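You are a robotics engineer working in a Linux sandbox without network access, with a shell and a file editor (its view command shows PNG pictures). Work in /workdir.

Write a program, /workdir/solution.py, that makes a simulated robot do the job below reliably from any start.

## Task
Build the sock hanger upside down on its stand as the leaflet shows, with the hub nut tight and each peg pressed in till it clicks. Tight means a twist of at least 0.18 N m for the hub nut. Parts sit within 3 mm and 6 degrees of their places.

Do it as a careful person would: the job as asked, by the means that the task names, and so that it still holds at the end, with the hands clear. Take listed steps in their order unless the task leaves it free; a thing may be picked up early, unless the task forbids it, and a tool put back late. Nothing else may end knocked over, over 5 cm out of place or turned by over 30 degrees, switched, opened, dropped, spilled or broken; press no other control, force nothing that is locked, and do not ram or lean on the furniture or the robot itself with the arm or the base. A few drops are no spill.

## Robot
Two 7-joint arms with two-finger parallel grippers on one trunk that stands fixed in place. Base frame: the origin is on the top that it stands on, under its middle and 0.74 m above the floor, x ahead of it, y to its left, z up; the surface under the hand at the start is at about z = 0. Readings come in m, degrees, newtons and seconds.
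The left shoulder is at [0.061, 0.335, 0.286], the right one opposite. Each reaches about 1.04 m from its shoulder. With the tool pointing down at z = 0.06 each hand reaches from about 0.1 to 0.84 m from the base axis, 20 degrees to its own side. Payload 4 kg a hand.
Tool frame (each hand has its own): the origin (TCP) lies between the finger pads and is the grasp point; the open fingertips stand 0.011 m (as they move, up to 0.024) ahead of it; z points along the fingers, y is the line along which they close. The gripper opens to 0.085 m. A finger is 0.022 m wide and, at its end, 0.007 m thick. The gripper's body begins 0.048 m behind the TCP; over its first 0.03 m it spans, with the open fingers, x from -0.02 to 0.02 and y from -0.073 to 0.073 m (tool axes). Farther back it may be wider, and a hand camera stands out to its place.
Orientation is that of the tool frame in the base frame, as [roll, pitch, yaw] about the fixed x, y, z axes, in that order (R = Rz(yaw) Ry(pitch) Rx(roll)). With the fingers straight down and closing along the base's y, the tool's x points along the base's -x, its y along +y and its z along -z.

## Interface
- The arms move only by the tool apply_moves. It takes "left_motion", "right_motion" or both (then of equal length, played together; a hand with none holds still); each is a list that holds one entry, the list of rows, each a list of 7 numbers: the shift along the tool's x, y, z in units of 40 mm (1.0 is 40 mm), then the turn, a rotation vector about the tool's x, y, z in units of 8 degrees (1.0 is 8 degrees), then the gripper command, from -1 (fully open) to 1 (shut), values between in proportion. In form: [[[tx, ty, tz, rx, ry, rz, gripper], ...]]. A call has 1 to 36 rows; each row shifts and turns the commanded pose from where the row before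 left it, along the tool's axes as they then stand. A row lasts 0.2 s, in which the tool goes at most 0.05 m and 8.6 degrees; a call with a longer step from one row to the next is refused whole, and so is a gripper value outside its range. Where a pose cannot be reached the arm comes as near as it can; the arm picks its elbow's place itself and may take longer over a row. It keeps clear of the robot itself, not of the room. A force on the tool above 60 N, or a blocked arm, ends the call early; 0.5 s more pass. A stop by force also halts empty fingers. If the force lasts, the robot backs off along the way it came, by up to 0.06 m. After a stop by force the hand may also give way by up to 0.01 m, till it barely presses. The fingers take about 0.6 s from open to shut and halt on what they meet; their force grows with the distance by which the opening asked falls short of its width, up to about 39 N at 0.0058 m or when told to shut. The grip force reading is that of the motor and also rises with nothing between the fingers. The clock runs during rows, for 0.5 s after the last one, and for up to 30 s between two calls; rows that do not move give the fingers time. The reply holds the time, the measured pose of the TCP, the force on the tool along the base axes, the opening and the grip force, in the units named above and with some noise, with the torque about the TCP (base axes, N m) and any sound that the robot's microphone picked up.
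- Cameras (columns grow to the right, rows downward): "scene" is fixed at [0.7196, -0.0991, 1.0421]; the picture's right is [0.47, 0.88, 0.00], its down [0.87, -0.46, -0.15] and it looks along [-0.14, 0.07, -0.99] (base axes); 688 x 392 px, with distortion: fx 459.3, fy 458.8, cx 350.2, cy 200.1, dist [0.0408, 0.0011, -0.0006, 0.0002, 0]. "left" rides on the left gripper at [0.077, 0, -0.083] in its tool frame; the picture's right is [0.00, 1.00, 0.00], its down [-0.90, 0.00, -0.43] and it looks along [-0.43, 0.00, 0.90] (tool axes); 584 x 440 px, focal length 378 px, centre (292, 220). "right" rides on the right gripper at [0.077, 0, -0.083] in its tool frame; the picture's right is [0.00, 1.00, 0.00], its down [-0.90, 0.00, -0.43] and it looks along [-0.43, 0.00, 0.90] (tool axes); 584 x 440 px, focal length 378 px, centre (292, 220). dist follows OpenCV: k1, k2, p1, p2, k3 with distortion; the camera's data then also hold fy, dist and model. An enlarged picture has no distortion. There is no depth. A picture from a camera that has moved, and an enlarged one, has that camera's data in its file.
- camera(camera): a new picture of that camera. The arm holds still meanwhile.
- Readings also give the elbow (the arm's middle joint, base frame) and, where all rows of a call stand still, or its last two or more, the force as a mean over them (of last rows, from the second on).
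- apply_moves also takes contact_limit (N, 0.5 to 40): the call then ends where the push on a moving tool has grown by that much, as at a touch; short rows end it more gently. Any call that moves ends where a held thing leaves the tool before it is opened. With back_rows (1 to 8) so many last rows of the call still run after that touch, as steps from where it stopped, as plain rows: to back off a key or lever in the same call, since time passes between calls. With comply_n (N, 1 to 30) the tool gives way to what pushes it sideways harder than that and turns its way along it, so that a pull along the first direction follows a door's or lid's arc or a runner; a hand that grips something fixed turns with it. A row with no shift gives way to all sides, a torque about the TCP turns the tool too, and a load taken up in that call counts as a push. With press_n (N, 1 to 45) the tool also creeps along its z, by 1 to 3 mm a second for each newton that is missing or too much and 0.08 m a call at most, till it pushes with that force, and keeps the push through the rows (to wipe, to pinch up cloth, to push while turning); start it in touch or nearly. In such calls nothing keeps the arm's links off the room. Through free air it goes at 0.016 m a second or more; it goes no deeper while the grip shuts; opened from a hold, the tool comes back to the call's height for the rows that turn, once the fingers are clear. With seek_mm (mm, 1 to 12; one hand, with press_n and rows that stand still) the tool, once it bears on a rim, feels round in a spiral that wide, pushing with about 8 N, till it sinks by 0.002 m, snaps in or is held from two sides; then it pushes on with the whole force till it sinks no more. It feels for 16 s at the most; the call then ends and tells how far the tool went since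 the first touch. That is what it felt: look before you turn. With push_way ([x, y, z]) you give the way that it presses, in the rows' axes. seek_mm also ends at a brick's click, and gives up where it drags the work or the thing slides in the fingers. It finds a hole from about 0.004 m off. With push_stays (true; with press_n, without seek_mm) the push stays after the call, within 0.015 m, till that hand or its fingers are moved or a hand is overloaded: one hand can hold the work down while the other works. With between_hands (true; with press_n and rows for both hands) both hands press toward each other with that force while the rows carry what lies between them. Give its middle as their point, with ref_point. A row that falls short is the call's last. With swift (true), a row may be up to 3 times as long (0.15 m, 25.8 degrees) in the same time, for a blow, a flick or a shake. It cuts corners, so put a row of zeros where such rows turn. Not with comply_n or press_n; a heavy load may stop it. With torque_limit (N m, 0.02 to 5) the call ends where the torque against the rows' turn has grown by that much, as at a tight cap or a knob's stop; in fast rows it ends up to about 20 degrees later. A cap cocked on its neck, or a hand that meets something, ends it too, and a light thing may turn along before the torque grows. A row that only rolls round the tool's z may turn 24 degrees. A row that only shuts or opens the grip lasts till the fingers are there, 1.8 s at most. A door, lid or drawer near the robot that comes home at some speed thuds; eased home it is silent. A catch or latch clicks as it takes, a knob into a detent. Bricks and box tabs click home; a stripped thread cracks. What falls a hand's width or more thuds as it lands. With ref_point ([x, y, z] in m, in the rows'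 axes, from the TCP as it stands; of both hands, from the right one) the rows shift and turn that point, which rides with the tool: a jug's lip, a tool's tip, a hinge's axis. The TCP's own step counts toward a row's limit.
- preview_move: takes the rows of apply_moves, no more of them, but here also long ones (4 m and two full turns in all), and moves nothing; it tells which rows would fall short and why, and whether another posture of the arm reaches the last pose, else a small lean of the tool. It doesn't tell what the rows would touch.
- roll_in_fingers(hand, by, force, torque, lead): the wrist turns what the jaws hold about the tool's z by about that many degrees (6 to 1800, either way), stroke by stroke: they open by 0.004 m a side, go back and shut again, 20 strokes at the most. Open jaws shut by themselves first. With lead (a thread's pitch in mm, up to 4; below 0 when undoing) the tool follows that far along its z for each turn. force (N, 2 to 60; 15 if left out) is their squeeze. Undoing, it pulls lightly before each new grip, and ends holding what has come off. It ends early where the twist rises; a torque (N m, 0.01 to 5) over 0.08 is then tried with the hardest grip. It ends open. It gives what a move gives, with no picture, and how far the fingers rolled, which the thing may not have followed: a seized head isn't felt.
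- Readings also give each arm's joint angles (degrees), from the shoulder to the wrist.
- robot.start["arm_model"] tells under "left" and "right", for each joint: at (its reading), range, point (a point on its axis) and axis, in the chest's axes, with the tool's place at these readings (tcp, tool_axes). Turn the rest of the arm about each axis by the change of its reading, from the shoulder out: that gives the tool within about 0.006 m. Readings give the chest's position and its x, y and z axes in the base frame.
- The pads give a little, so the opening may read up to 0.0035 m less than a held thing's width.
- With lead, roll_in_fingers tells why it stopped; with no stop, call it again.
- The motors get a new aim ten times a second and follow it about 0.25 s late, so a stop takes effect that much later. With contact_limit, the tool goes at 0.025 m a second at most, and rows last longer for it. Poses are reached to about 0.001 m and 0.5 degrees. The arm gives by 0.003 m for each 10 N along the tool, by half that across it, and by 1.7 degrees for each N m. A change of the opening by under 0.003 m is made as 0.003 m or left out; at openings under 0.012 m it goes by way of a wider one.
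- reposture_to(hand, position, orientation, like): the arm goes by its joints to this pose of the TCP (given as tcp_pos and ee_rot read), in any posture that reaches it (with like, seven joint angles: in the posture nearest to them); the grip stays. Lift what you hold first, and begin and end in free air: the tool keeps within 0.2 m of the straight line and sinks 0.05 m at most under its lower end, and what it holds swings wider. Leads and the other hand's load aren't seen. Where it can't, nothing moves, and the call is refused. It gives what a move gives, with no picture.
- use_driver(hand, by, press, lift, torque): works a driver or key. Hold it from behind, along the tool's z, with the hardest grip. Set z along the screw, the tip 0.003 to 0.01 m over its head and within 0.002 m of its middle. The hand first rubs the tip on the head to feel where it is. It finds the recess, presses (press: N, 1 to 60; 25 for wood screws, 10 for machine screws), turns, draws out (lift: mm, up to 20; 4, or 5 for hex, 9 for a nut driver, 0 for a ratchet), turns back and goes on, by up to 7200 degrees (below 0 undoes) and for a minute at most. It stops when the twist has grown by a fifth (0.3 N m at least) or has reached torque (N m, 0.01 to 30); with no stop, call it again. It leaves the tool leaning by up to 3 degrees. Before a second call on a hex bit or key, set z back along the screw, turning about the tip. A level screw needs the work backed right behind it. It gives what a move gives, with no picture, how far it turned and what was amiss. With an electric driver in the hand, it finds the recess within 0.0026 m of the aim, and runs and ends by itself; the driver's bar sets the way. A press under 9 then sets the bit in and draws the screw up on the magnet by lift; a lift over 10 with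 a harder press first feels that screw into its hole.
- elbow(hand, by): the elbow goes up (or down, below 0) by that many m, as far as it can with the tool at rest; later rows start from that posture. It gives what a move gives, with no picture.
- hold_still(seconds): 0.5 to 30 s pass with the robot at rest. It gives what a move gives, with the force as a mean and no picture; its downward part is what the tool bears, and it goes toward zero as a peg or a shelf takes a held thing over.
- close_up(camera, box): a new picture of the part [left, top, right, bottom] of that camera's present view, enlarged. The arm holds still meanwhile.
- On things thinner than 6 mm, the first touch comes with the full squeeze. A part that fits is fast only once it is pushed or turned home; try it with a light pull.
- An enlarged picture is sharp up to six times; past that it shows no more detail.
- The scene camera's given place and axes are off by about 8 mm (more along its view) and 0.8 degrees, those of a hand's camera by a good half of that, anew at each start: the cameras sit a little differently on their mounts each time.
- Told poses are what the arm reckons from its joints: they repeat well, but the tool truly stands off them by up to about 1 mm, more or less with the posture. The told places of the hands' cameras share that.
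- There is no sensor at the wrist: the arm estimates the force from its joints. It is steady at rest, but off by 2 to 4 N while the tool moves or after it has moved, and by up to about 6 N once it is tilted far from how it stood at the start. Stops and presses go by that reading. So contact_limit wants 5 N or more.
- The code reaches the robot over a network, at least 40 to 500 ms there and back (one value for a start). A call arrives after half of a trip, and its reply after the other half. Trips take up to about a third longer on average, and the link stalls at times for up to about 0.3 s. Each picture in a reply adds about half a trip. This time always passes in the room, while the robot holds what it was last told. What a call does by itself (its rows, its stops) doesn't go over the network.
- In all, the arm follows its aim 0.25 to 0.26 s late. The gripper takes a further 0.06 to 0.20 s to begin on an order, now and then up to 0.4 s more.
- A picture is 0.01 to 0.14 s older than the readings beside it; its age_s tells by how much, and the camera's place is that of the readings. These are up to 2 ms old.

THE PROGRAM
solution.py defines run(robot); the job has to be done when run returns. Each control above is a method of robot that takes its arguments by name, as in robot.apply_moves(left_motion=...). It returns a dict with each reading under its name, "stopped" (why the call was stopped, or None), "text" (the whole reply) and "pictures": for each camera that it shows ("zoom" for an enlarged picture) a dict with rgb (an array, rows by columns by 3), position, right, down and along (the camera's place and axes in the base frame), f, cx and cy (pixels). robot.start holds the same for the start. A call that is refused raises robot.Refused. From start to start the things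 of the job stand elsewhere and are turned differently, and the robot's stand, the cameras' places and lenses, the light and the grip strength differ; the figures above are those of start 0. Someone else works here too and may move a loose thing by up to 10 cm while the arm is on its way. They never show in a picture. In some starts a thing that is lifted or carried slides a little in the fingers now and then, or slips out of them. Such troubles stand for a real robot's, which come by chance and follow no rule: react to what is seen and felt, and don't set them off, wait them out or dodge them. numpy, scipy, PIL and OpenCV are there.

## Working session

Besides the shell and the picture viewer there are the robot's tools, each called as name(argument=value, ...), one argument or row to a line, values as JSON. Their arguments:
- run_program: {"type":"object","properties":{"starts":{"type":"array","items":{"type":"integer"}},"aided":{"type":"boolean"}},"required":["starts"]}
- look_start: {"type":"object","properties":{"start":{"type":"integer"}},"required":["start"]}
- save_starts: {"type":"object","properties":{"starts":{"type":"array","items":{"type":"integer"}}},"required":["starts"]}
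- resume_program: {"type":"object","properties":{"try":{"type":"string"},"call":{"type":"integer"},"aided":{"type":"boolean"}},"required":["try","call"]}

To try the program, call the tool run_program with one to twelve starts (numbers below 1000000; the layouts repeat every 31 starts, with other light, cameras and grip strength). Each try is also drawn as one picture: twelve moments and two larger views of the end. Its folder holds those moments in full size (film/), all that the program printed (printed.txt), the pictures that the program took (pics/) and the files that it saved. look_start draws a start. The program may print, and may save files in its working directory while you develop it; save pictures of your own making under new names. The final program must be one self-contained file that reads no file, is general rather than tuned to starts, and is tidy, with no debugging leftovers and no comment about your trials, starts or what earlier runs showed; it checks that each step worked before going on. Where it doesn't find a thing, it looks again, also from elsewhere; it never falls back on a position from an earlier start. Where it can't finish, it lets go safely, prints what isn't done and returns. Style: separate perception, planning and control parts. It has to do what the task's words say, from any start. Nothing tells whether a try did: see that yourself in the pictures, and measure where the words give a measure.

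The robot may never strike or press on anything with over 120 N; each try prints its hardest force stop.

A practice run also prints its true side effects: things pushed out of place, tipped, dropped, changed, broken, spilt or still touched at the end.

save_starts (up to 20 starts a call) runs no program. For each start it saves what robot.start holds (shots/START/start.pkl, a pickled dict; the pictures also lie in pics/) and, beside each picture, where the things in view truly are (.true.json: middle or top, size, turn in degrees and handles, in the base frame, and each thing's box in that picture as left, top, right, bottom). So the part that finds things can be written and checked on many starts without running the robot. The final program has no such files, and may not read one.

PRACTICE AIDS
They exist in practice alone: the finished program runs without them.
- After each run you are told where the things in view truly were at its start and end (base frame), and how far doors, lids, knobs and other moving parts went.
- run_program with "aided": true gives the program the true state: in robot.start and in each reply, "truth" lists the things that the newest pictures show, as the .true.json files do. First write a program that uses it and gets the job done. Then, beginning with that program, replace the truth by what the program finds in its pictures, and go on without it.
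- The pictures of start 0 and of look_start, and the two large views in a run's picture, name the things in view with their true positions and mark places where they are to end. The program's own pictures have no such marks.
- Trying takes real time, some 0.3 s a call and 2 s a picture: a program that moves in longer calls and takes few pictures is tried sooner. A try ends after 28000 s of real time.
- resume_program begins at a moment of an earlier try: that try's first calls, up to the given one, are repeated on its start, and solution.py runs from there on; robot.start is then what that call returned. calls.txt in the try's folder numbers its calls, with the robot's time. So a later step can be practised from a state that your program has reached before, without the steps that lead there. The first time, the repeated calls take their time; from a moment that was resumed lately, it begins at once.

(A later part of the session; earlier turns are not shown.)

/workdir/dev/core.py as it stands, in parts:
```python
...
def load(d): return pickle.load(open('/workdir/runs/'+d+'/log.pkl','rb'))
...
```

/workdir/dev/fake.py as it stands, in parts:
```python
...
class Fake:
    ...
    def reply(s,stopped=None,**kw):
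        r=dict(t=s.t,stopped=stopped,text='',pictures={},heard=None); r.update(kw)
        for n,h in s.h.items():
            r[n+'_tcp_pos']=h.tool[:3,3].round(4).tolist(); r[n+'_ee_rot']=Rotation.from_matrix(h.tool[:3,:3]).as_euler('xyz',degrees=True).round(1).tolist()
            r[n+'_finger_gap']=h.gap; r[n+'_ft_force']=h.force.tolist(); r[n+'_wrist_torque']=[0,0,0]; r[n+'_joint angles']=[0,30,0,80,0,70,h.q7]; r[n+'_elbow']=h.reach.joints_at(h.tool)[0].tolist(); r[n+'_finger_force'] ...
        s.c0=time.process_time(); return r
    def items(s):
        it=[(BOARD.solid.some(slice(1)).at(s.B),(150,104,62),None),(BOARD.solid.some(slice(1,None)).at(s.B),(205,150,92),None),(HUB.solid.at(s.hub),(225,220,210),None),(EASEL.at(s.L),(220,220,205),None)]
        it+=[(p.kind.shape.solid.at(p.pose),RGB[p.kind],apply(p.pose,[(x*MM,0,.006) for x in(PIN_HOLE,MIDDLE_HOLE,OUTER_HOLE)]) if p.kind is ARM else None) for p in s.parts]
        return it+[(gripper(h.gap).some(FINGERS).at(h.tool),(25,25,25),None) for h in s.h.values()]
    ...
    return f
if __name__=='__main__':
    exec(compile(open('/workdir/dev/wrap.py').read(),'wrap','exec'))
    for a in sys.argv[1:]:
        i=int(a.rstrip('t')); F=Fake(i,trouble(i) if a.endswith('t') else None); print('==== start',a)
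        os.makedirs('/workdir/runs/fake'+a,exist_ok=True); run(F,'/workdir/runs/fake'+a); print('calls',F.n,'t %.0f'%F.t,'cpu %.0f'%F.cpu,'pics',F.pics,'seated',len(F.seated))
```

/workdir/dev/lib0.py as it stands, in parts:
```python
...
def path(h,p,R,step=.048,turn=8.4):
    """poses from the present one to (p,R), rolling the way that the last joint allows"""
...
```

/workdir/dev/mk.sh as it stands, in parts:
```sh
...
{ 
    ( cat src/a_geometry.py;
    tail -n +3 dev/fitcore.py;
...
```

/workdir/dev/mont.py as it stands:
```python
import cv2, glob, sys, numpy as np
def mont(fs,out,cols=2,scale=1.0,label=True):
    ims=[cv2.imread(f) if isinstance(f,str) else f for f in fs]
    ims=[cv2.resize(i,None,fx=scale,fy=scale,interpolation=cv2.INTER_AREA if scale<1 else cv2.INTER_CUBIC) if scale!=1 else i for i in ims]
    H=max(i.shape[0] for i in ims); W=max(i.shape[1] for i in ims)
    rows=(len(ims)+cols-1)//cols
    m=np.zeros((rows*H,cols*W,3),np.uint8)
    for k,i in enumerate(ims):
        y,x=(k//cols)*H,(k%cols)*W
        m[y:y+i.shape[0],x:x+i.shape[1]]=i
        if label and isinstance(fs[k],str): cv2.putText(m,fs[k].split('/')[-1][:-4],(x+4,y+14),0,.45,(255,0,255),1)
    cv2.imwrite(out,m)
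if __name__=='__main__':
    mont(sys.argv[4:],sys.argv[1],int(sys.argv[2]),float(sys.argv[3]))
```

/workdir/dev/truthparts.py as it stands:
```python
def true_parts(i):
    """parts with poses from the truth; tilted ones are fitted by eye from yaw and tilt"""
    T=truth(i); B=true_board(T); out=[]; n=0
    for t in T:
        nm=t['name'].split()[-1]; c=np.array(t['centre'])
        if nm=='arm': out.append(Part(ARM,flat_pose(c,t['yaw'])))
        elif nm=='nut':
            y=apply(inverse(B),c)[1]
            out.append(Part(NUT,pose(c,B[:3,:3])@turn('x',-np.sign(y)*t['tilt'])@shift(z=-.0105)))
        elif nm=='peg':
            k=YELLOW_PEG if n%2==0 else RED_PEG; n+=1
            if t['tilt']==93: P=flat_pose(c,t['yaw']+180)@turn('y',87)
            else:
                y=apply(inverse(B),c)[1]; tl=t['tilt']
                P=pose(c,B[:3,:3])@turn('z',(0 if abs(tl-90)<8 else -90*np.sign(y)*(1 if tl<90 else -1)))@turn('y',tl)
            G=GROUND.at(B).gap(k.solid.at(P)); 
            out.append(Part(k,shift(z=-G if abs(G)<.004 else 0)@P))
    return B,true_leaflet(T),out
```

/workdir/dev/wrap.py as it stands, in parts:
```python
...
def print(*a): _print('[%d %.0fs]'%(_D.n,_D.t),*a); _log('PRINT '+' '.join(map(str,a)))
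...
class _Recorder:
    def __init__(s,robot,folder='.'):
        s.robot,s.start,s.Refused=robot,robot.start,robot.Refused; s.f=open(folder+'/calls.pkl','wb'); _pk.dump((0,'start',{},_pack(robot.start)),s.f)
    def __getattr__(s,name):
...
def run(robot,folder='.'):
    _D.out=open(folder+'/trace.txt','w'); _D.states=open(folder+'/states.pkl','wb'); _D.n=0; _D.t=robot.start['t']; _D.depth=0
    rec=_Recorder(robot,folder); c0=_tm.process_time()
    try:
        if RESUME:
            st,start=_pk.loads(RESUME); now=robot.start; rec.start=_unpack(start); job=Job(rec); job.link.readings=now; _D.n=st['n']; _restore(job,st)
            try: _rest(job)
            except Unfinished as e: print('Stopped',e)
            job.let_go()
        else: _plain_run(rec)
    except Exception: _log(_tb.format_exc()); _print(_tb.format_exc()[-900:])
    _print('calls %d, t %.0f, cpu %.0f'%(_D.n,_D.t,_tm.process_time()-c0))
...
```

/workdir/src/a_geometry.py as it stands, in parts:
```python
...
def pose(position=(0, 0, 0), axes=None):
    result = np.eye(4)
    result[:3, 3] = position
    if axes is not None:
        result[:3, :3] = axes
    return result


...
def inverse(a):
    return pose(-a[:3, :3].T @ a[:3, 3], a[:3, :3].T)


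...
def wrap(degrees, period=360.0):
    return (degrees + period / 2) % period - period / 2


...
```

```bash
cd /workdir/dev && python - <<'EOF'
s=open('fake.py').read()
s=s.replace("    exec(compile(open('/workdir/dev/wrap.py').read(),'wrap','exec'))\n","    import core; exec(compile(open('/workdir/dev/wrap.py').read(),'wrap','exec'),core.__dict__); run=core.run\n")
open('fake.py','w').write(s)
EOF
cat > rp.py <<'EOF'
"""helpers to look at a recorded try"""
import core
from core import *
exec(compile(open('/workdir/dev/wrap.py').read(),'wrap','exec'),core.__dict__) if os.environ.get('WRAP') else None
def rdir(d): return glob.glob('/workdir/runs/'+d+'*')[0] if not os.path.isdir('/workdir/runs/'+d) else '/workdir/runs/'+d
def stream(path):
    with open(path,'rb') as f:
        while True:
            try: yield pickle.load(f)
            except EOFError: return
def unpack(r):
    r=dict(r); r['pictures']={c:dict(p,rgb=cv2.imdecode(p['rgb'],-1)) for c,p in r.get('pictures',{}).items()}; return r
def calls(d): return {c[0]:c for c in stream(rdir(d)+'/calls.pkl')}
def states(d): return list(stream(rdir(d)+'/states.pkl'))
def pics(d,ns,out='/workdir/pics/m.png',cols=3,scale=.8):
    C=calls(d); ims=[]
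    for n in ns:
        for c,p in unpack(C[n][3])['pictures'].items():
            im=p['rgb'][:,:,::-1].copy(); cv2.putText(im,'%d %s'%(n,c),(4,16),0,.6,(255,0,255),2); ims.append(im)
    mont(ims,out,cols,scale)
class Done(BaseException): pass
class Replay:
    """feeds the recorded replies back"""
    class Refused(Exception): pass
    def __init__(s,d,until=10**6):
        s.C=calls(d); s.start=unpack(s.C[0][3]); s.n=0; s.until=until
    def __getattr__(s,name):
        def call(**k):
            s.n+=1
            if s.n>s.until or s.n not in s.C: raise Done
            n,nm,kk,r=s.C[s.n]
            if nm!=name: print('diverged at',n,nm,name); raise Done
            if isinstance(r,str): raise s.Refused(r)
            return unpack(r)
        return call
if __name__=='__main__': pics(sys.argv[1],[int(a) for a in sys.argv[2:]],cols=3 if len(sys.argv)>6 else 2)
EOF
grep -n "not made out" -B22 ../runs/fake3/trace.txt | head -5; sed -n 1,110p ../runs/fake1/trace.txt | cut -c1-200
```

```text
  0    0.0 find_the_bench ()
  1    2.6  # L mv9  +2.6s <380.0 400.0 330.0 y-120.0 t0> g85.0 F[0, 0, 0] q2=30 q7=125 ez0.71 
  2    5.1  # R mv9  +2.5s <380.0 -400.0 330.0 y120.0 t0> g85.0 F[0, 0, 0] q2=30 q7=129 ez0.71 
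  3    5.5  # camera camera=scene +0.4s
  3    5.5 STATE saved
  3    5.5 calibrate (left)
  4    9.8  # L mv11  +4.3s <493.2 -13.3 201.0 y-130.0 t0> g85.0 F[0, 0, 0] q2=30 q7=85 ez0.62 
  5   10.2  # camera camera=left +0.4s
  6   13.3  # L mv12  +3.2s <493.2 -13.3 201.0 y-40.0 t0> g85.0 F[0, 0, 0] q2=30 q7=-5 ez0.62 
  7   13.7  # camera camera=left +0.4s
  8   16.9  # L mv12  +3.2s <493.2 -13.3 201.0 y50.0 t0> g85.0 F[0, 0, 0] q2=30 q7=-95 ez0.62 
  9   17.3  # camera camera=left +0.4s
 10   19.0  # L mv5  +1.7s <446.1 24.5 196.7 y50.2 t27> g85.0 F[0, 0, 0] q2=30 q7=-95 ez0.69 
 11   19.4  # camera camera=left +0.4s
 11   19.4 STATE saved
 11   19.4 calibrate (right)
 12   22.9  # L mv10  +3.5s <380.0 400.0 330.0 y110.0 t0> g85.0 F[0, 0, 0] q2=30 q7=-105 ez0.71 
 13   25.6  # R mv10  +2.7s <505.0 -10.0 201.0 y130.0 t0> g85.0 F[0, 0, 0] q2=30 q7=91 ez0.62 
 14   26.0  # camera camera=right +0.4s
 15   29.2  # R mv12  +3.2s <505.0 -10.0 201.0 y40.0 t0> g85.0 F[0, 0, 0] q2=30 q7=1 ez0.62 
 16   29.6  # camera camera=right +0.4s
 17   32.8  # R mv12  +3.2s <505.0 -10.0 201.0 y-50.0 t0> g85.0 F[0, 0, 0] q2=30 q7=-89 ez0.62 
 18   33.2  # camera camera=right +0.4s
 19   34.9  # R mv5  +1.7s <456.3 -45.7 196.7 y-50.8 t27> g85.0 F[0, 0, 0] q2=30 q7=-89 ez0.69 
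 20   35.3  # camera camera=right +0.4s
 20   35.3 STATE saved
 20   35.3 clear_the_stand ()
 21   40.5  # R mv10  +5.2s <380.0 -400.0 330.0 y-100.0 t0> g85.0 F[0, 0, 0] q2=30 q7=-91 ez0.71 
 21   40.5  inspect (left, yellow peg<433.2 118.8 19.1 y156.0 t87> s0.73)
 22   44.6   # L mv17  +4.2s <435.0 118.0 139.0 y-24.0 t0> g85.0 F[0, 0, 0] q2=30 q7=-12 ez0.66 
 23   45.0   # camera camera=left +0.4s
 24   45.7   # close_up camera=left box=(150, 73, 432, 286) +0.7s
 24   45.7  inspect -> yellow peg<436.0 116.0 19.2 y159.9 t87> s0.87
 25   50.1  # L mv9  +4.4s <380.0 400.0 330.0 y20.0 t0> g85.0 F[0, 0, 0] q2=30 q7=-15 ez0.71 
 25   50.1  inspect (right, yellow peg<620.2 -71.8 19.1 y-114.0 t87> s0.77)
 26   53.1   # R mv11  +2.9s <621.0 -70.0 139.0 y-114.0 t0> g85.0 F[0, 0, 0] q2=30 q7=-142 ez0.55 
 27   53.5   # camera camera=right +0.4s
 28   54.1   # close_up camera=right box=(150, 73, 432, 286) +0.6s
 28   54.1  inspect -> yellow peg<625.0 -67.0 19.3 y67.6 t87> s0.85
 29   58.4  # R mv11  +4.4s <380.0 -400.0 330.0 y-150.0 t0> g85.0 F[0, 0, 0] q2=30 q7=-141 ez0.71 
 29   58.4  inspect (left, red peg<537.1 67.4 19.1 y-162.0 t87> s0.54)
 30   61.2   # L mv10  +2.8s <539.0 68.0 139.0 y18.0 t0> g85.0 F[0, 0, 0] q2=30 q7=-53 ez0.60 
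 31   61.6   # camera camera=left +0.4s
 32   62.2   # close_up camera=left box=(150, 73, 432, 286) +0.7s
 32   62.2  inspect -> red peg<539.5 68.1 19.5 y-155.9 t85> s0.85
 32   62.2  pick (left, red peg<539.5 68.1 19.5 y-155.9 t85> s0.85)
 32   62.2   approach (left, red peg<539.5 68.1 19.5 y-155.9 t85> s0.85, <529.7 73.7 44.2 y23.7 t21>, 0.0211)
 33   65.6    # L mv4  +3.3s <522.3 80.7 70.2 y23.7 t21> g21.1 F[0, 0, 0] q2=30 q7=-27 ez0.62 
 34   66.0    # close_up camera=left box=(143, 123, 441, 348) +0.4s
 35   67.1    # L mv2  +1.1s <525.1 78.1 59.7 y23.2 t21> g21.1 F[0, 0, 0] q2=30 q7=-23 ez0.62 
 35   67.1   approach -> <529.5 73.8 44.1 y23.2 t21>
 36   68.7   # L mv2 contact_limit=6 +1.6s <529.5 73.8 44.1 y23.2 t21> g21.1 F[0, 0, 0] q2=30 q7=-20 ez0.61 
 36   68.7   feel -> 2.266e-05
 37   69.6   # L mv1  +0.9s <529.5 73.8 44.1 y23.2 t21> g13.2 F[0, 0, 0] q2=30 q7=-20 ez0.61 
 37   69.6   shut_on -> True
 38   70.7   # L mv2  +1.1s <522.2 80.9 70.2 y23.2 t21> g13.2 F[0, 0, 0] q2=30 q7=-25 ez0.62 
 38   70.7  put_aside (left)
 39   76.6   # L mv22  +5.9s <425.1 -240.1 73.1 y-90.0 t11> g13.2 F[0, 0, 0] q2=30 q7=33 ez0.52 
 40   78.9   # L mv2 contact_limit=6 +2.3s <425.1 -240.1 46.4 y-90.0 t11> g13.2 F[0, 0, 0] q2=30 q7=34 ez0.50 stopped=contact
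 40   78.9   feel -> 0.01332
 41   79.8   # L mv1  +0.9s <425.1 -240.1 46.4 y-90.0 t11> g27.2 F[0, 0, 0] q2=30 q7=34 ez0.50 
 42   80.9   # L mv2  +1.1s <425.1 -234.7 73.9 y-90.0 t11> g27.2 F[0, 0, 0] q2=30 q7=33 ez0.52 
 42   80.9 STATE saved
 42   80.9 turn_hub_to_its_stop ()
 43   83.9  # L mv9  +3.0s <505.0 -10.0 140.7 y-90.0 t0> g30.0 F[0, 0, 0] q2=30 q7=46 ez0.60 
 44   84.3  # close_up camera=left box=(144, 118, 438, 339) +0.4s
 45   85.7  # L mv2  +1.5s <505.0 -10.0 124.7 y-90.0 t0> g30.0 F[0, 0, 0] q2=30 q7=46 ez0.59 
 46   87.1  # L mv2 contact_limit=6 +1.4s <505.0 -10.0 112.7 y-90.0 t0> g30.0 F[0, 0, 0] q2=30 q7=46 ez0.59 
 46   87.1  feel -> 5.498e-05
 47   88.0  # L mv1  +0.9s <505.0 -10.0 112.7 y-90.0 t0> g8.0 F[0, 0, 0] q2=30 q7=46 ez0.59 
 47   88.0  shut_on -> True
 48   89.5  # L mv4 torque_limit=0.25 +1.5s <505.0 -10.0 112.7 y-95.2 t0> g8.0 F[0, 0, 0] q2=30 q7=51 ez0.59 stopped=twist
 48   89.5  turn_against -> True
 49   90.4  # L mv1  +0.9s <505.0 -10.0 112.7 y-95.2 t0> g30.0 F[0, 0, 0] q2=30 q7=51 ez0.59 
 50   91.5  # L mv2  +1.1s <505.0 -10.0 140.7 y-95.2 t0> g30.0 F[0, 0, 0] q2=30 q7=51 ez0.60 
 51   91.9  # close_up camera=left box=(145, 118, 437, 339) +0.4s
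 51   91.9 STATE saved
 51   91.9 fit (arm, 0)
 52   95.2  # L mv11  +3.3s <380.2 400.1 330.0 y-40.0 t0> g30.0 F[0, 0, 0] q2=30 q7=45 ez0.71 
 52   95.2  inspect (right, arm<539.0 -194.0 19.0 y-174.0 t0> s0.84)
 53  100.0   # R mv20  +4.8s <539.0 -194.0 139.0 y6.0 t0> g85.0 F[0, 0, 0] q2=30 q7=-13 ez0.63 
 54  100.4   # camera camera=right +0.4s
 55  101.3   # close_up camera=right box=(119, 50, 463, 309) +0.9s
 55  101.3  inspect -> arm<541.0 -194.0 18.1 y-174.0 t0> s0.95
 55  101.3  pick (right, arm<541.0 -194.0 18.1 y-174.0 t0> s0.95)
 55  101.3   approach (right, arm<541.0 -194.0 18.1 y-174.0 t0> s0.95, <541.0 -194.0 39.1 y6.0 t0>, 0.034)
 56  107.1    # R mv3  +5.8s <541.0 -193.9 67.1 y6.0 t0> g34.0 F[0, 0, 0] q2=30 q7=-13 ez0.60 
 57  107.5    # close_up camera=right box=(55, 54, 527, 409) +0.4s
 58  108.6    # R mv2  +1.1s <541.0 -193.9 55.9 y6.0 t0> g34.0 F[0, 0, 0] q2=30 q7=-13 ez0.59 
 58  108.6   approach -> <541.0 -194.0 39.1 y6.0 t0>
 59  110.2   # R mv2 contact_limit=6 +1.6s <541.0 -194.0 39.1 y6.0 t0> g34.0 F[0, 0, 0] q2=30 q7=-13 ez0.59 
 59  110.2   feel -> 1.252e-06
 60  111.1   # R mv1  +0.9s <541.0 -194.0 39.1 y6.0 t0> g20.4 F[0, 0, 0] q2=30 q7=-13 ez0.59 
 60  111.1   shut_on -> True
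 61  112.2   # R mv2  +1.1s <541.0 -193.9 67.1 y6.0 t0> g20.4 F[0, 0, 0] q2=30 q7=-13 ez0.60 
 61  112.2  line_up (right, 0)
 62  115.4   # R mv12  +3.2s <459.1 45.1 133.0 y-50.2 t0> g20.4 F[0, 0, 0] q2=30 q7=-96 ez0.60 
 63  115.8   # close_up camera=right box=(0, 0, 584, 440) +0.4s
 63  115.8  line_up -> <459.1 45.2 103.0 y-50.3 t0>
 63  115.8  lay_arm (right, 0, <459.1 45.2 103.0 y-50.3 t0>, 0)
 64  117.1   # R mv2  +1.3s <459.1 45.2 118.0 y-50.3 t0> g20.4 F[0, 0, 0] q2=30 q7=-97 ez0.60 
 65  118.5   # R mv2 contact_limit=6 +1.4s <459.1 45.2 103.0 y-50.3 t0> g20.4 F[0, 0, 0] q2=30 q7=-97 ez0.59 stopped=contact
 65  118.5   feel -> 0.001972
 66  119.4   # R mv1  +0.9s <459.1 45.2 103.0 y-50.3 t0> g34.4 F[0, 0, 0] q2=30 q7=-97 ez0.59 
 67  120.5   # R mv2  +1.1s <459.2 45.3 148.0 y-50.3 t0> g34.4 F[0, 0, 0] q2=30 q7=-97 ez0.61 
 68  120.9   # close_up camera=right box=(2, 0, 581, 436) +0.4s
 68  120.9  lay_arm -> True
 68  120.9 STATE saved
 68  120.9 fit (arm, 1)
 68  120.9  inspect (right, arm<612.9 -279.9 18.1 y-45.0 t0> s0.94)
```

```bash
cd /workdir/dev && grep -n "line_up" -A3 ../runs/fake3/trace.txt | sed -n 44,56p | cut -c1-200; awk '$1>=325 && $1<=366' ../runs/fake1/trace.txt | cut -c1-170
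```

```text
325:186  382.4  line_up -> <456.9 38.0 146.1 y-44.9 t0>
326-186  382.4  press_peg (left, 0, <456.9 38.0 146.1 y-44.9 t0>, 0)
327-187  383.5   # L mv2  +1.2s <456.9 38.0 160.2 y-45.0 t0> g12.0 F[0, 0, 0] q2=30 q7=5 ez0.64 
328-188  384.8   # L mv2 contact_limit=6 +1.3s <456.9 38.0 149.5 y-45.0 t0> g12.0 F[0, 0, 0] q2=30 q7=5 ez0.64 stopped=contact
--
366:209  418.6  line_up (right, 1)
367-210  423.9   # R mv22  +5.4s <456.8 -58.1 177.9 y45.1 t0> g12.0 F[0, 0, 0] q2=30 q7=-13 ez0.65 
368-211  424.3   # close_up camera=right box=(130, 119, 453, 363) +0.4s
369:211  424.3  line_up -> <457.2 -57.8 146.4 y45.1 t0>
370-211  424.3  press_peg (right, 1, <457.2 -57.8 146.4 y45.1 t0>, 0)
371-212  425.5   # R mv2  +1.2s <457.2 -57.8 160.4 y45.1 t0> g12.0 F[0, 0, 0] q2=30 q7=-13 ez0.64 
372-213  426.8   # R mv2 contact_limit=6 +1.3s <457.2 -57.8 149.7 y45.1 t0> g12.0 F[0, 0, 0] q2=30 q7=-13 ez0.64 stopped=contact
--
325  667.7   # R mv13  +3.4s <505.1 -249.3 159.4 y-89.8 t45> g11.7 F[0, 0, 0] q2=30 q7=-45 ez0.62 
326  668.1   # close_up camera=right box=(125, 178, 457, 428) +0.4s
327  671.8   # L mv14  +3.6s <504.9 -177.8 201.9 y90.2 t45> g30.1 F[0, 0, 0] q2=30 q7=-82 ez0.60 
328  674.3   # L mv2 contact_limit=6 +2.5s <505.0 -206.1 173.7 y90.2 t45> g30.1 F[0, 0, 0] q2=30 q7=-82 ez0.58 
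328  674.3   feel -> 9.15e-05
329  675.2   # L mv1  +0.9s <505.0 -206.1 173.7 y90.2 t45> g12.0 F[0, 0, 0] q2=30 q7=-82 ez0.58 
329  675.2   shut_on -> True
330  676.1   # R mv1  +0.9s <505.1 -249.3 159.4 y-89.8 t45> g25.7 F[0, 0, 0] q2=30 q7=-45 ez0.62 
331  677.4   # R mv3  +1.3s <505.1 -291.8 201.8 y-89.8 t45> g25.7 F[0, 0, 0] q2=30 q7=-49 ez0.63 
332  679.7   # R mv8  +2.3s <379.9 -400.2 329.9 y-60.0 t0> g25.7 F[0, 0, 0] q2=30 q7=-51 ez0.71 
332  679.7  line_up (left, 3)
333  683.9   # L mv16  +4.1s <553.4 38.2 177.9 y44.9 t0> g12.0 F[0, 0, 0] q2=30 q7=-76 ez0.60 
334  685.4   # L mv4  +1.5s <553.2 38.1 178.1 y45.0 t0> g12.0 F[0, 0, 0] q2=30 q7=-76 ez0.60 
335  687.1   # L mv5  +1.7s <553.3 38.1 360.0 y45.0 t0> g12.0 F[0, 0, 0] q2=30 q7=-76 ez0.61 
336  692.1   # L reposture_to position=(0.5532, 0.03813, 0.36) orientation=(-179.9, 0.05197, 44.95) like=(0, 30, -20, 80, 0, 70, -75.94) +5.0s <553.2 38.1 360.0 y44.9 t0>
337  694.2   # L mv7  +2.1s <553.3 38.3 178.0 y45.0 t0> g12.0 F[0, 0, 0] q2=30 q7=-76 ez0.60 
338  695.7   # L mv4  +1.5s <553.1 38.1 178.1 y44.9 t0> g12.0 F[0, 0, 0] q2=30 q7=-76 ez0.60 
338  695.7 put_aside (left)
339  699.9  # L mv13  +4.1s <485.2 -130.0 107.0 y0.0 t0> g12.0 F[0, 0, 0] q2=30 q7=-48 ez0.53 
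340  702.2  # L mv2 contact_limit=6 +2.3s <485.2 -130.0 78.5 y0.0 t0> g12.0 F[0, 0, 0] q2=30 q7=-48 ez0.52 stopped=contact
340  702.2  feel -> 0.01139
341  703.1  # L mv1  +0.9s <485.2 -130.0 78.5 y0.0 t0> g26.0 F[0, 0, 0] q2=30 q7=-48 ez0.52 
342  704.2  # L mv2  +1.1s <485.2 -130.0 106.5 y0.0 t0> g26.0 F[0, 0, 0] q2=30 q7=-48 ez0.53 
342  704.2 fit (yellow peg, 3)
342  704.2  inspect (left, yellow peg<485.3 -130.0 44.9 y0.0 t0> s1.00)
343  706.4   # L mv7  +2.2s <485.4 -130.0 166.9 y-2.1 t0> g85.0 F[0, 0, 0] q2=30 q7=-45 ez0.55 
344  706.8   # camera camera=left +0.4s
345  707.4   # close_up camera=left box=(150, 73, 432, 286) +0.6s
345  707.4  inspect -> yellow peg<487.1 -130.0 19.2 y-11.6 t87> s0.83
345  707.4  pick (left, yellow peg<487.1 -130.0 19.2 y-11.6 t87> s0.83)
345  707.4   approach (left, yellow peg<487.1 -130.0 19.2 y-11.6 t87> s0.83, <493.1 -129.9 39.7 y-0.7 t3>, 0.0261)
346  709.5    # L mv4  +2.1s <491.8 -129.6 67.7 y-0.6 t3> g26.1 F[0, 0, 0] q2=30 q7=-48 ez0.53 
347  709.9    # close_up camera=left box=(149, 154, 433, 368) +0.4s
348  711.0    # L mv2  +1.1s <492.3 -129.7 56.6 y-0.7 t3> g26.1 F[0, 0, 0] q2=30 q7=-48 ez0.52 
348  711.0   approach -> <493.1 -129.9 39.7 y-0.7 t3>
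349  712.6   # L mv2 contact_limit=6 +1.6s <493.1 -129.8 39.8 y-0.7 t3> g26.1 F[0, 0, 0] q2=30 q7=-48 ez0.51 
349  712.6   feel -> 5.524e-05
350  713.5   # L mv1  +0.9s <493.1 -129.8 39.8 y-0.7 t3> g11.7 F[0, 0, 0] q2=30 q7=-48 ez0.51 
350  713.5   shut_on -> True
351  714.6   # L mv2  +1.1s <491.7 -129.6 67.7 y-0.7 t3> g11.7 F[0, 0, 0] q2=30 q7=-48 ez0.53 
351  714.6  hand_over (left, right)
352  718.8   # L mv17  +4.2s <505.0 -100.7 209.3 y90.2 t45> g11.7 F[0, 0, 0] q2=30 q7=-74 ez0.62 
353  719.2   # close_up camera=left box=(125, 178, 457, 429) +0.4s
354  721.7   # R mv8  +2.4s <505.1 -172.4 251.7 y-90.0 t45> g30.1 F[0, 0, 0] q2=30 q7=-61 ez0.66 
355  724.2   # R mv2 contact_limit=6 +2.5s <505.1 -144.0 223.5 y-90.0 t45> g30.1 F[0, 0, 0] q2=30 q7=-58 ez0.65 
355  724.2   feel -> 8.497e-05
356  725.1   # R mv1  +0.9s <505.1 -144.0 223.5 y-90.0 t45> g12.0 F[0, 0, 0] q2=30 q7=-58 ez0.65 
356  725.1   shut_on -> True
357  726.0   # L mv1  +0.9s <505.0 -100.7 209.3 y90.2 t45> g25.7 F[0, 0, 0] q2=30 q7=-74 ez0.62 
358  727.3   # L mv3  +1.3s <504.9 -58.3 251.7 y90.2 t45> g25.7 F[0, 0, 0] q2=30 q7=-77 ez0.65 
359  730.4   # L mv12  +3.2s <379.8 400.0 330.1 y90.0 t0> g25.7 F[0, 0, 0] q2=30 q7=-79 ez0.71 
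359  730.4  line_up (right, 3)
360  735.4   # R mv21  +5.0s <553.1 38.1 178.1 y45.0 t0> g12.0 F[0, 0, 0] q2=30 q7=5 ez0.57 
361  737.0   # R mv4  +1.5s <553.2 38.2 178.1 y45.0 t0> g12.0 F[0, 0, 0] q2=30 q7=5 ez0.57 
362  737.0   PRINT    !! call 362 right strain
362  737.0   PRINT    !! call 362 right strain
362  739.2   # R mv5  +2.3s <553.4 38.2 360.0 y45.0 t0> g12.0 F[0, 0, 0] q2=30 q7=5 ez0.55 
363  744.2   # R reposture_to position=(0.5532, 0.03818, 0.36) orientation=(-180, 0.03992, 45) like=(0, 30, -20, 80, 0, 70, 7.881) +5.0s <553.2 38.2 360.0 y45.0 t0> g12.0
364  746.4   # R mv7  +2.1s <553.1 38.1 178.0 y45.0 t0> g12.0 F[0, 0, 0] q2=30 q7=8 ez0.57 
365  747.9   # R mv4  +1.5s <553.2 38.2 178.1 y45.0 t0> g12.0 F[0, 0, 0] q2=30 q7=8 ez0.57 
365  747.9 put_aside (right)
366  751.9  # R mv12  +4.1s <505.0 -130.0 107.0 y45.0 t0> g12.0 F[0, 0, 0] q2=30 q7=20 ez0.62 
```

```bash
cd /workdir && python - <<'EOF'
s=open('src/a_geometry.py').read()
s=s.replace("    return pose(-a[:3, :3].T @ a[:3, 3], a[:3, :3].T)\n","    return np.linalg.inv(a)\n")
open('src/a_geometry.py','w').write(s)
s=open('dev/fake.py').read()
s=s.replace("run=core.run\n","run=core.run; print=core.print\n")
open('dev/fake.py','w').write(s)
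EOF
cd dev; (timeout 560 python fake.py 0 5 9 > /tmp/f3.txt 2>&1 &  timeout 560 python fake.py 1 7 11 > /tmp/f1.txt 2>&1; wait); grep -hv Fitted /tmp/f3.txt /tmp/f1.txt | cut -c1-200
```

```text
[0 0s] ==== start 0
[30 52s] Trying again: the fingers missed the red peg.
[41 74s] Trying again: the fingers missed the red peg.
[62 116s] Trying again: the red peg had to be drawn clear first.
[172 376s] The hub nut is tight.
[331 631s]    !! call 331 left load hits arm3
[331 631s]    !! call 331 left load hits arm3
[333 635s]    !! call 333 left load hits arm3
[333 635s]    !! call 333 left load hits arm3
[333 635s]    !! call 333 left load hits arm3
[333 635s]    !! call 333 left load hits arm3
[333 635s]    !! call 333 left load hits arm3
[338 639s]    !! call 338 left load hits arm3
[338 639s]    !! call 338 left load hits arm3
[340 643s]    !! call 340 left load hits arm3
[340 643s]    !! call 340 left load hits arm3
[340 643s]    !! call 340 left load hits arm3
[340 643s]    !! call 340 left load hits arm3
[340 643s]    !! call 340 left load hits arm3
[345 647s]    !! call 345 left load hits arm3
[345 647s]    !! call 345 left load hits arm3
[347 651s]    !! call 347 left load hits arm3
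[347 651s]    !! call 347 left load hits arm3
[347 651s]    !! call 347 left load hits arm3
[347 651s]    !! call 347 left load hits arm3
[347 651s]    !! call 347 left load hits arm3
[349 654s] Trying again: the red peg does not go onto its seat.
[435 809s] The sock hanger is built.
calls 436, t 812, cpu 91
[436 812s] calls 436 t 812 cpu 56 pics 113 seated 13
[436 812s] ==== start 5
[45 87s] Trying again: the fingers missed the yellow peg.
[54 104s]    !! call 54 left gripper hits ground by 3 mm
[56 107s] Trying again: the fingers missed the yellow peg.
[70 132s] Trying again: the fingers missed the yellow peg.
[84 158s] Trying again: the fingers missed the yellow peg.
[96 182s]    !! call 96 right gripper hits ground by 3 mm
[98 185s] Trying again: the fingers missed the yellow peg.
[112 214s] Trying again: the fingers missed the yellow peg.
[183 314s]    !! call 183 right q7 -188
[183 314s]    !! call 183 right q7 -188
[185 322s]    !! call 185 right q7 -191
[185 322s]    !! call 185 right q7 -191
[188 326s]    !! call 188 right q7 -191
[188 326s]    !! call 188 right q7 -191
[189 327s]    !! call 189 right q7 -191
[191 329s]    !! call 191 right q7 -188
[191 329s]    !! call 191 right q7 -188
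[193 331s]    !! call 193 right q7 -188
[194 332s]    !! call 194 right q7 -189
[194 332s]    !! call 194 right q7 -189
[196 334s]    !! call 196 right q7 -181
[230 491s] The hub nut is tight.
[249 514s]    !! call 249 right gripper hits ground by 3 mm
[251 517s] Trying again: the fingers missed the yellow peg.
[311 620s]    !! call 311 right gripper hits ground by 3 mm
[312 621s]    !! call 312 right gripper hits yellow peg10 by 3 mm
[313 623s] Trying again: the fingers missed the yellow peg.
[319 638s] Trying again: the yellow peg has moved.
[356 703s] Trying again: the fingers missed the yellow peg.
[362 720s] Trying again: the yellow peg has moved.
[368 733s] Trying again: the yellow peg has moved.
[374 747s] Trying again: the yellow peg has moved.
[380 763s] Trying again: the yellow peg has moved.
[386 777s] Trying again: the yellow peg has moved.
[417 826s] Trying again: no loose yellow peg was found.
[448 871s] Trying again: no loose yellow peg was found.
[479 917s] Trying again: no loose yellow peg was found.
[510 963s] Trying again: no loose yellow peg was found.
[541 1009s] Trying again: no loose yellow peg was found.
[572 1055s] Trying again: no loose yellow peg was found.
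[572 1055s] Stopped because no loose yellow peg was found. Not done: fit 1 x yellow peg, fit 4 x red peg.
calls 573, t 1057, cpu 161
[573 1057s] calls 573 t 1057 cpu 100 pics 202 seated 8
[573 1057s] ==== start 9
[45 81s] Trying again: the fingers missed the red peg.
[56 101s] Trying again: the fingers missed the red peg.
[67 123s] Trying again: the fingers missed the red peg.
[76 142s]    !! call 76 left gripper hits ground by 3 mm
[76 142s]    !! call 76 left gripper hits red peg7 by 10 mm
[78 145s] Trying again: the fingers missed the red peg.
[87 164s]    !! call 87 right gripper hits red peg7 by 11 mm
[89 167s] Trying again: the fingers missed the red peg.
[98 185s]    !! call 98 left gripper hits ground by 3 mm
[98 185s]    !! call 98 left gripper hits red peg7 by 10 mm
[100 188s] Trying again: the fingers missed the red peg.
[168 285s]    !! call 168 right q7 -180
[168 285s]    !! call 168 right q7 -180
[170 293s]    !! call 170 right q7 -180
[170 293s]    !! call 170 right q7 -180
[172 296s]    !! call 172 right q7 -180
[173 296s]    !! call 173 right q7 -181
[173 296s]    !! call 173 right q7 -181
[210 459s] The hub nut is tight.
[300 608s] Trying again: the yellow peg is not in its hole.
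[325 653s] Trying again: the yellow peg is not in its hole.
[329 661s] Trying again: the yellow peg is not where it was seen.
[334 674s] Trying again: the yellow peg is not where it was seen.
[340 692s] Trying again: the right hand finds no grasp on the yellow peg.
[343 703s] Trying again: the right hand finds no grasp on the yellow peg.
[348 718s] Trying again: the yellow peg is not where it was seen.
[352 725s] Trying again: the left hand finds no grasp on the yellow peg.
[356 734s] Trying again: the yellow peg is not where it was seen.
[361 740s] Trying again: the right hand finds no grasp on the yellow peg.
[364 749s] Trying again: the yellow peg is not where it was seen.
[367 762s] Trying again: the yellow peg is not where it was seen.
[367 762s] Stopped because the yellow peg is not where it was seen. Not done: fit 2 x yellow peg, fit 4 x red peg.
calls 368, t 769, cpu 149
[368 769s] calls 368 t 769 cpu 112 pics 111 seated 8
[0 0s] ==== start 1
[129 225s] Trying again: the fingers missed the hub nut.
[133 234s] Trying again: the hub nut is not where it was seen.
[167 395s] The hub nut is tight.
[215 467s] Trying again: the yellow peg has slid too far to be passed over.
[307 629s] Trying again: the fingers missed the red peg.
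[343 692s] Trying again: the fingers missed the red peg.
[390 774s]    !! call 390 right load hits arm2
[390 774s]    !! call 390 right load hits arm2
[391 775s]    !! call 391 right load hits arm2
[391 775s]    !! call 391 right load hits arm2
[391 775s]    !! call 391 right load hits arm2
[391 775s]    !! call 391 right load hits arm2
[391 775s]    !! call 391 right load hits arm2
[393 777s]    !! call 393 right load hits arm2
[393 777s]    !! call 393 right load hits arm2
[393 777s]    !! call 393 right load hits arm2
[393 777s]    !! call 393 right load hits arm2
[393 777s]    !! call 393 right load hits arm2
[396 781s] Trying again: the red peg is not in its hole.
[400 789s] Trying again: the red peg is not where it was seen.
[410 804s] Trying again: the red peg needs another grip.
[448 871s]    !! call 448 right load hits walls
[449 872s]    !! call 449 right load hits walls
[449 872s]    !! call 449 right load hits walls
[449 873s] Trying again: the red peg needs another grip.
[482 926s] The sock hanger is built.
calls 483, t 930, cpu 118
[483 930s] calls 483 t 930 cpu 74 pics 128 seated 13
[483 930s] ==== start 7
[71 111s] Trying again: the arm does not go onto its seat.
[152 237s] Trying again: the hub nut needs another grip.
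[189 397s] The hub nut is tight.
[261 518s]    !! call 261 right q7 -187
[261 518s]    !! call 261 right q7 -195
[261 518s]    !! call 261 right q7 -203
[261 518s]    !! call 261 right q7 -211
[261 518s]    !! call 261 right q7 -219
[261 518s]    !! call 261 right q7 -228
[261 518s]    !! call 261 right q7 -236
[261 518s]    !! call 261 right q7 -244
[261 518s]    !! call 261 right q7 -252
[261 518s]    !! call 261 right q7 -260
[261 518s]    !! call 261 right q7 -268
[261 518s]    !! call 261 right q7 -276
[262 526s]    !! call 262 right q7 -284
[262 526s]    !! call 262 right q7 -293
[262 526s]    !! call 262 right q7 -301
[262 526s]    !! call 262 right q7 -309
[262 526s]    !! call 262 right q7 -317
[262 526s]    !! call 262 right q7 -325
[262 526s]    !! call 262 right q7 -333
[262 526s]    !! call 262 right q7 -341
[262 526s]    !! call 262 right q7 -350
[262 526s]    !! call 262 right q7 -358
[262 526s]    !! call 262 right q7 -366
[262 526s]    !! call 262 right q7 -374
[262 526s]    !! call 262 right q7 -382
[262 526s]    !! call 262 right q7 -390
[262 526s]    !! call 262 right q7 -398
[262 526s]    !! call 262 right q7 -398
[267 540s]    !! call 267 right q7 -398
[268 541s]    !! call 268 right q7 -400
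[268 541s]    !! call 268 right q7 -402
[268 541s]    !! call 268 right q7 -402
[269 542s]    !! call 269 right q7 -395
[269 542s]    !! call 269 right q7 -388
[269 542s]    !! call 269 right q7 -381
[269 542s]    !! call 269 right q7 -374
[269 542s]    !! call 269 right q7 -367
[269 542s]    !! call 269 right q7 -360
[269 542s]    !! call 269 right q7 -353
[269 542s]    !! call 269 right q7 -346
[269 542s]    !! call 269 right q7 -339
[269 542s]    !! call 269 right q7 -332
[269 542s]    !! call 269 right q7 -325
[269 542s]    !! call 269 right q7 -318
[269 542s]    !! call 269 right q7 -311
[269 542s]    !! call 269 right q7 -304
[269 542s]    !! call 269 right q7 -297
[269 542s]    !! call 269 right q7 -290
[269 542s]    !! call 269 right q7 -283
[269 542s]    !! call 269 right q7 -276
[269 542s]    !! call 269 right q7 -269
[269 542s]    !! call 269 right q7 -262
[269 542s]    !! call 269 right q7 -255
[269 542s]    !! call 269 right q7 -248
[269 542s]    !! call 269 right q7 -240
[269 542s]    !! call 269 right q7 -233
[269 542s]    !! call 269 right q7 -226
[269 542s]    !! call 269 right q7 -219
[269 542s]    !! call 269 right q7 -212
[269 542s]    !! call 269 right q7 -205
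[269 542s]    !! call 269 right q7 -198
[269 542s]    !! call 269 right q7 -190
[269 542s]    !! call 269 right q7 -183
[409 786s] The sock hanger is built.
calls 410, t 789, cpu 82
[410 789s] calls 410 t 789 cpu 49 pics 104 seated 13
[410 789s] ==== start 11
[31 58s] Trying again: the fingers missed the yellow peg.
[39 77s]    !! call 39 right strain
[39 77s]    !! call 39 right strain
[39 78s] Trying again: the yellow peg had to be drawn clear first.
[40 78s]    !! call 40 right strain
[40 78s]    !! call 40 right strain
[40 78s]    !! call 40 right strain
[47 98s] Trying again: the yellow peg had to be drawn clear first.
[57 115s] Trying again: the fingers missed the yellow peg.
[143 249s]    !! call 143 right q7 -180
[143 249s]    !! call 143 right q7 -180
[185 424s] The hub nut is tight.
[208 458s] Trying again: the yellow peg has slid too far to be passed over.
[376 738s] Trying again: the red peg needs another grip.
[435 842s] The sock hanger is built.
calls 436, t 845, cpu 115
[436 845s] calls 436 t 845 cpu 72 pics 113 seated 13
```

```bash
cd /workdir/runs && tr() { awk -v a=$2 -v b=$3 '$1>=a && $1<=b' $1/trace.txt | sed 's/F\[0, 0, 0\] q2=30//; s/ ez0\...//' | cut -c1-${4:-190}; }; tr fake5 36 57; echo; tr fake9 37 45; tr fake9 68 78
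```

```text
 36   74.1   # R mv20  +4.8s <417.0 -64.0 139.1 y48.0 t0> g85.0  q7=-0 
 37   74.5   # camera camera=right +0.4s
 37   74.5   fit_pose -> (<505.0 -10.0 0.1 y90.0 t0>, 0.936)
 37   74.5   find_parts -> (arm<491.0 -136.0 19.1 y-108.0 t0> s0.81, hub nut<387.0 -165.9 13.1 y90.0 t0> s0.89, yellow peg<417.7 -69.4 19.2 y-132.0 t87> s0.88)
 38   75.2   # close_up camera=right box=(150, 73, 432, 286) +0.7s
 38   75.2   locate -> arm<491.0 -137.0 18.1 y74.0 t0> s0.95
 38   75.2   locate -> yellow peg<421.9 -65.0 19.3 y57.6 t87> s0.76
 38   75.2  inspect -> yellow peg<421.9 -65.0 19.3 y57.6 t87> s0.76
 38   75.2  plan_grasp -> None
 38   75.2  plan_grasp -> None
 38   75.2  pick (right, yellow peg<421.9 -65.0 19.3 y57.6 t87> s0.76)
 38   75.2   plan_grasp -> Grasp(<415.3 -60.6 35.7 y139.2 t14> o76 w67 c5.1)
 38   75.2   approach (right, yellow peg<421.9 -65.0 19.3 y57.6 t87> s0.76, <415.3 -60.6 35.7 y139.2 t14>, 0.076)
 39   81.0    # R mv16  +5.8s <409.3 -57.4 62.9 y139.2 t14> g76.0  q7=59 
 40   81.4    # close_up camera=right box=(171, 174, 409, 353) +0.4s
 40   81.4    fit_pose -> (<422.0 -65.0 19.3 y57.8 t87>, 0.8728)
 41   82.5    # R mv2  +1.1s <411.7 -58.7 52.1 y139.3 t14> g76.0  q7=58 
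 41   82.5   approach -> <415.3 -60.5 35.8 y139.3 t14>
 42   84.1   # R mv2 contact_limit=6 +1.6s <415.3 -60.5 35.8 y139.3 t14> g76.0  q7=57 
 42   84.1   feel -> 2.753e-05
 43   85.0   # R mv1  +0.9s <415.3 -60.5 35.8 y139.3 t14> g57.0  q7=57 
 43   85.0   shut_on -> False
 44   85.9   # R mv1  +0.9s <415.3 -60.5 35.8 y139.3 t14> g76.0  q7=57 
 45   87.0   # R mv2  +1.1s <409.3 -57.5 62.9 y139.3 t14> g76.0  q7=59 
 45   87.0 PRINT Trying again: the fingers missed the yellow peg.
 45   87.0 clear_the_stand ()
 45   87.0  plan_grasp -> Grasp(<573.5 118.6 39.3 y138.0 t11> o26 w12 c2.8)
 45   87.0  plan_grasp -> None
 45   87.0  plan_grasp -> None
 45   87.0  plan_grasp -> None
 45   87.0  plan_grasp -> None
 46   91.6  # R mv15  +4.6s <380.0 -400.0 330.0 y50.0 t0> g76.0  q7=51 
 46   91.6  inspect (left, yellow peg<422.0 -65.0 19.3 y57.8 t87> s0.76)
 47   94.8   # L mv12  +3.2s <420.7 -66.5 139.2 y50.1 t0> g85.0  q7=-101 
 48   95.2   # camera camera=left +0.4s
 48   95.2   fit_pose -> (<505.0 -10.0 -0.0 y90.0 t0>, 0.8777)
 48   95.2   find_parts -> (arm<491.0 -138.0 19.0 y-108.0 t0> s0.81, hub nut<387.0 -166.0 13.0 y90.0 t0> s0.89, yellow peg<419.6 -67.5 19.1 y-132.0 t87> s0.88)
 49   95.9   # close_up camera=left box=(150, 73, 432, 286) +0.6s
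 49   95.9   locate -> arm<491.2 -135.8 20.0 y73.7 t4> s0.96
 49   95.9   locate -> yellow peg<424.4 -62.1 19.2 y48.3 t87> s0.76
 49   95.9  inspect -> yellow peg<424.4 -62.1 19.2 y48.3 t87> s0.76
 49   95.9  plan_grasp -> None
 49   95.9  plan_grasp -> None
 49   95.9  pick (left, yellow peg<424.4 -62.1 19.2 y48.3 t87> s0.76)
 49   95.9   plan_grasp -> Grasp(<415.4 -55.6 35.6 y-40.8 t14> o81 w67 c5.4)
 49   95.9   approach (left, yellow peg<424.4 -62.1 19.2 y48.3 t87> s0.76, <415.4 -55.6 35.6 y-40.8 t14>, 0.081)
 50  101.3    # L mv15  +5.5s <409.2 -52.4 62.7 y-40.8 t14> g81.0  q7=-26 
 51  101.7    # close_up camera=left box=(170, 147, 412, 330) +0.4s
 51  101.7    fit_pose -> (<424.4 -62.1 19.2 y48.2 t87>, 0.7669)
 52  102.9    # L mv2  +1.1s <411.7 -53.6 51.9 y-40.8 t14> g81.0  q7=-26 
 52  102.9   approach -> <415.3 -55.6 35.6 y-40.8 t14>
 53  104.4   # L mv2 contact_limit=6 +1.6s <415.4 -55.6 35.6 y-40.8 t14> g81.0  q7=-27 
 53  104.4   feel -> -1.132e-05
 54  104.4   PRINT    !! call 54 left gripper hits ground by 3 mm
 54  105.3   # L mv1  +0.9s <415.4 -55.6 35.6 y-40.8 t14> g30.4  q7=-27 
 54  105.3   shut_on -> False
 55  106.2   # L mv1  +0.9s <415.4 -55.6 35.6 y-40.8 t14> g81.0  q7=-27 
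 56  107.3   # L mv2  +1.1s <409.2 -52.3 62.8 y-40.8 t14> g81.0  q7=-26 
 56  107.3 PRINT Trying again: the fingers missed the yellow peg.
 56  107.3 clear_the_stand ()
 56  107.3  plan_grasp -> Grasp(<573.5 118.6 39.3 y138.0 t11> o26 w12 c2.8)
 56  107.3  plan_grasp -> None
 56  107.3  plan_grasp -> None
 56  107.3  plan_grasp -> None
 56  107.3  plan_grasp -> None
 56  107.3  inspect (left, yellow peg<581.5 111.3 19.2 y138.0 t87> s0.68)
 57  110.9   # L mv10  +3.6s <583.0 110.0 139.1 y-42.0 t0> g85.0  q7=16 

 37   67.5   # camera camera=right +0.4s
 37   67.5   fit_pose -> (<505.0 -10.0 0.0 y90.0 t0>, 0.8103)
 37   67.5   find_parts -> (arm<617.0 -112.0 19.0 y102.0 t0> s0.88, arm<509.0 -146.0 19.0 y108.0 t0> s0.74, hub nut<643.0 56.0 13.0 y90.0 t0> s0.53, yellow peg<497.1 117.4 19.1 y-162.0 t87> 
 38   68.3   # close_up camera=right box=(150, 73, 432, 286) +0.7s
 38   68.3   locate -> arm<618.0 -117.0 18.1 y101.0 t0> s1.00
 38   68.3   locate -> arm<618.0 -117.0 18.1 y101.0 t0> s1.00
 38   68.3   locate -> arm<508.0 -147.0 18.1 y-74.0 t0> s0.99
 38   68.3   locate -> red peg<564.5 -93.6 20.0 y134.8 t85> s0.87
 38   68.3  inspect -> red peg<564.5 -93.6 20.0 y134.8 t85> s0.87
 38   68.3  plan_grasp -> None
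 38   68.3  plan_grasp -> None
 38   68.3  pick (right, red peg<564.5 -93.6 20.0 y134.8 t85> s0.87)
 38   68.3   plan_grasp -> Grasp(<557.0 -101.8 36.5 y-141.2 t14> o76 w67 c6.0)
 38   68.3   approach (right, red peg<564.5 -93.6 20.0 y134.8 t85> s0.87, <557.0 -101.8 36.5 y-141.2 t14>, 0.076)
 39   74.8    # R mv16  +6.5s <553.5 -107.8 63.6 y-141.2 t14> g76.0  q7=-148 
 40   75.2    # close_up camera=right box=(173, 180, 408, 357) +0.4s
 40   75.2    fit_pose -> (<563.5 -93.5 19.9 y136.8 t85>, 0.8307)
 41   76.4    # R mv2  +1.1s <554.4 -105.6 52.6 y-139.2 t14> g76.0  q7=-145 
 41   76.4   approach -> <556.3 -101.9 36.3 y-139.2 t14>
 42   77.9   # R mv2 contact_limit=6 +1.6s <556.3 -101.9 36.3 y-139.2 t14> g76.0  q7=-144 
 42   77.9   feel -> -4.336e-05
 43   78.8   # R mv1  +0.9s <556.3 -101.9 36.3 y-139.2 t14> g51.3  q7=-144 
 43   78.8   shut_on -> False
 44   79.7   # R mv1  +0.9s <556.3 -101.9 36.3 y-139.2 t14> g76.0  q7=-144 
 45   80.8   # R mv2  +1.1s <553.0 -108.1 63.5 y-139.2 t14> g76.0  q7=-145 
 45   80.8 PRINT Trying again: the fingers missed the red peg.
 45   80.8 clear_the_stand ()
 45   80.8  plan_grasp -> Grasp(<641.0 60.0 41.5 y-30.0 t0> o42 w28 c0.4)
 45   80.8  plan_grasp -> Grasp(<641.0 60.0 41.5 y-30.0 t0> o42 w28 c0.4)
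 45   80.8  plan_grasp -> Grasp(<507.5 109.9 40.2 y0.0 t17> o26 w12 c2.3)
 45   80.8  plan_grasp -> Grasp(<501.1 113.8 40.6 y0.0 t10> o26 w12 c2.7)
 45   80.8  plan_grasp -> None
 45   80.8  plan_grasp -> None
 68  127.0  # R mv10  +3.6s <380.0 -400.0 330.0 y-150.0 t0> g76.0  q7=-141 
 68  127.0  inspect (left, red peg<562.2 -92.2 20.1 y140.1 t84> s0.88)
 69  131.8   # L mv20  +4.8s <563.6 -93.6 139.8 y-47.2 t0> g85.0  q7=2 
 70  132.2   # camera camera=left +0.4s
 70  132.2   fit_pose -> (<504.9 -10.1 -0.0 y90.0 t0>, 0.8037)
 70  132.2   find_parts -> (arm<617.0 -112.0 19.0 y102.0 t0> s0.85, arm<509.0 -146.1 19.0 y108.0 t0> s0.74, hub nut<640.9 56.0 13.0 y90.0 t0> s0.64, yellow peg<496.9 117.5 19.1 y-168.0 t87> 
 71  132.9   # close_up camera=left box=(150, 73, 432, 286) +0.7s
 71  132.9   locate -> arm<618.0 -117.0 18.0 y101.0 t0> s1.00
 71  132.9   locate -> arm<618.0 -117.0 18.0 y101.0 t0> s1.00
 71  132.9   locate -> arm<508.1 -147.0 18.1 y-73.9 t0> s0.99
 71  132.9   locate -> red peg<562.1 -90.8 20.2 y128.5 t85> s0.87
 71  132.9  inspect -> red peg<562.1 -90.8 20.2 y128.5 t85> s0.87
 71  132.9  plan_grasp -> None
 71  132.9  plan_grasp -> None
 71  132.9  pick (left, red peg<562.1 -90.8 20.2 y128.5 t85> s0.87)
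 71  132.9   plan_grasp -> Grasp(<550.8 -102.2 36.8 y-142.7 t29> o81 w67 c9.6)
 71  132.9   approach (left, red peg<562.1 -90.8 20.2 y128.5 t85> s0.87, <550.8 -102.2 36.8 y-142.7 t29>, 0.081)
 72  139.1    # L mv16  +6.2s <542.1 -112.3 61.4 y-142.7 t29> g81.0  q7=72 
 73  139.5    # close_up camera=left box=(175, 175, 405, 349) +0.4s
 73  139.5    fit_pose -> (<560.6 -91.0 20.0 y131.9 t85>, 0.7568)
 74  140.6    # L mv2  +1.1s <545.2 -109.4 51.3 y-139.3 t29> g81.0  q7=71 
 74  140.6   approach -> <550.1 -103.0 36.6 y-139.3 t29>
 75  142.2   # L mv2 contact_limit=6 +1.6s <550.1 -103.0 36.6 y-139.3 t29> g81.0  q7=70 
 75  142.2   feel -> -2.165e-05
 76  142.2   PRINT    !! call 76 left gripper hits ground by 3 mm
 76  142.2   PRINT    !! call 76 left gripper hits red peg7 by 10 mm
 76  143.1   # L mv1  +0.9s <550.1 -103.0 36.6 y-139.3 t29> g0.0  q7=70 
 76  143.1   shut_on -> False
 77  144.0   # L mv1  +0.9s <550.1 -103.0 36.6 y-139.3 t29> g81.0  q7=70 
 78  145.1   # L mv2  +1.1s <542.0 -113.7 61.2 y-139.3 t29> g81.0  q7=71 
 78  145.1 PRINT Trying again: the fingers missed the red peg.
 78  145.1 clear_the_stand ()
 78  145.1  plan_grasp -> Grasp(<641.0 60.0 41.5 y-30.0 t0> o42 w28 c0.4)
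 78  145.1  plan_grasp -> Grasp(<641.0 60.0 41.5 y-30.0 t0> o42 w28 c0.4)
 78  145.1  plan_grasp -> Grasp(<507.5 109.9 40.2 y0.0 t17> o26 w12 c2.3)
 78  145.1  plan_grasp -> Grasp(<501.1 113.8 40.6 y0.0 t10> o26 w12 c2.7)
 78  145.1  plan_grasp -> None
 78  145.1  plan_grasp -> None
```

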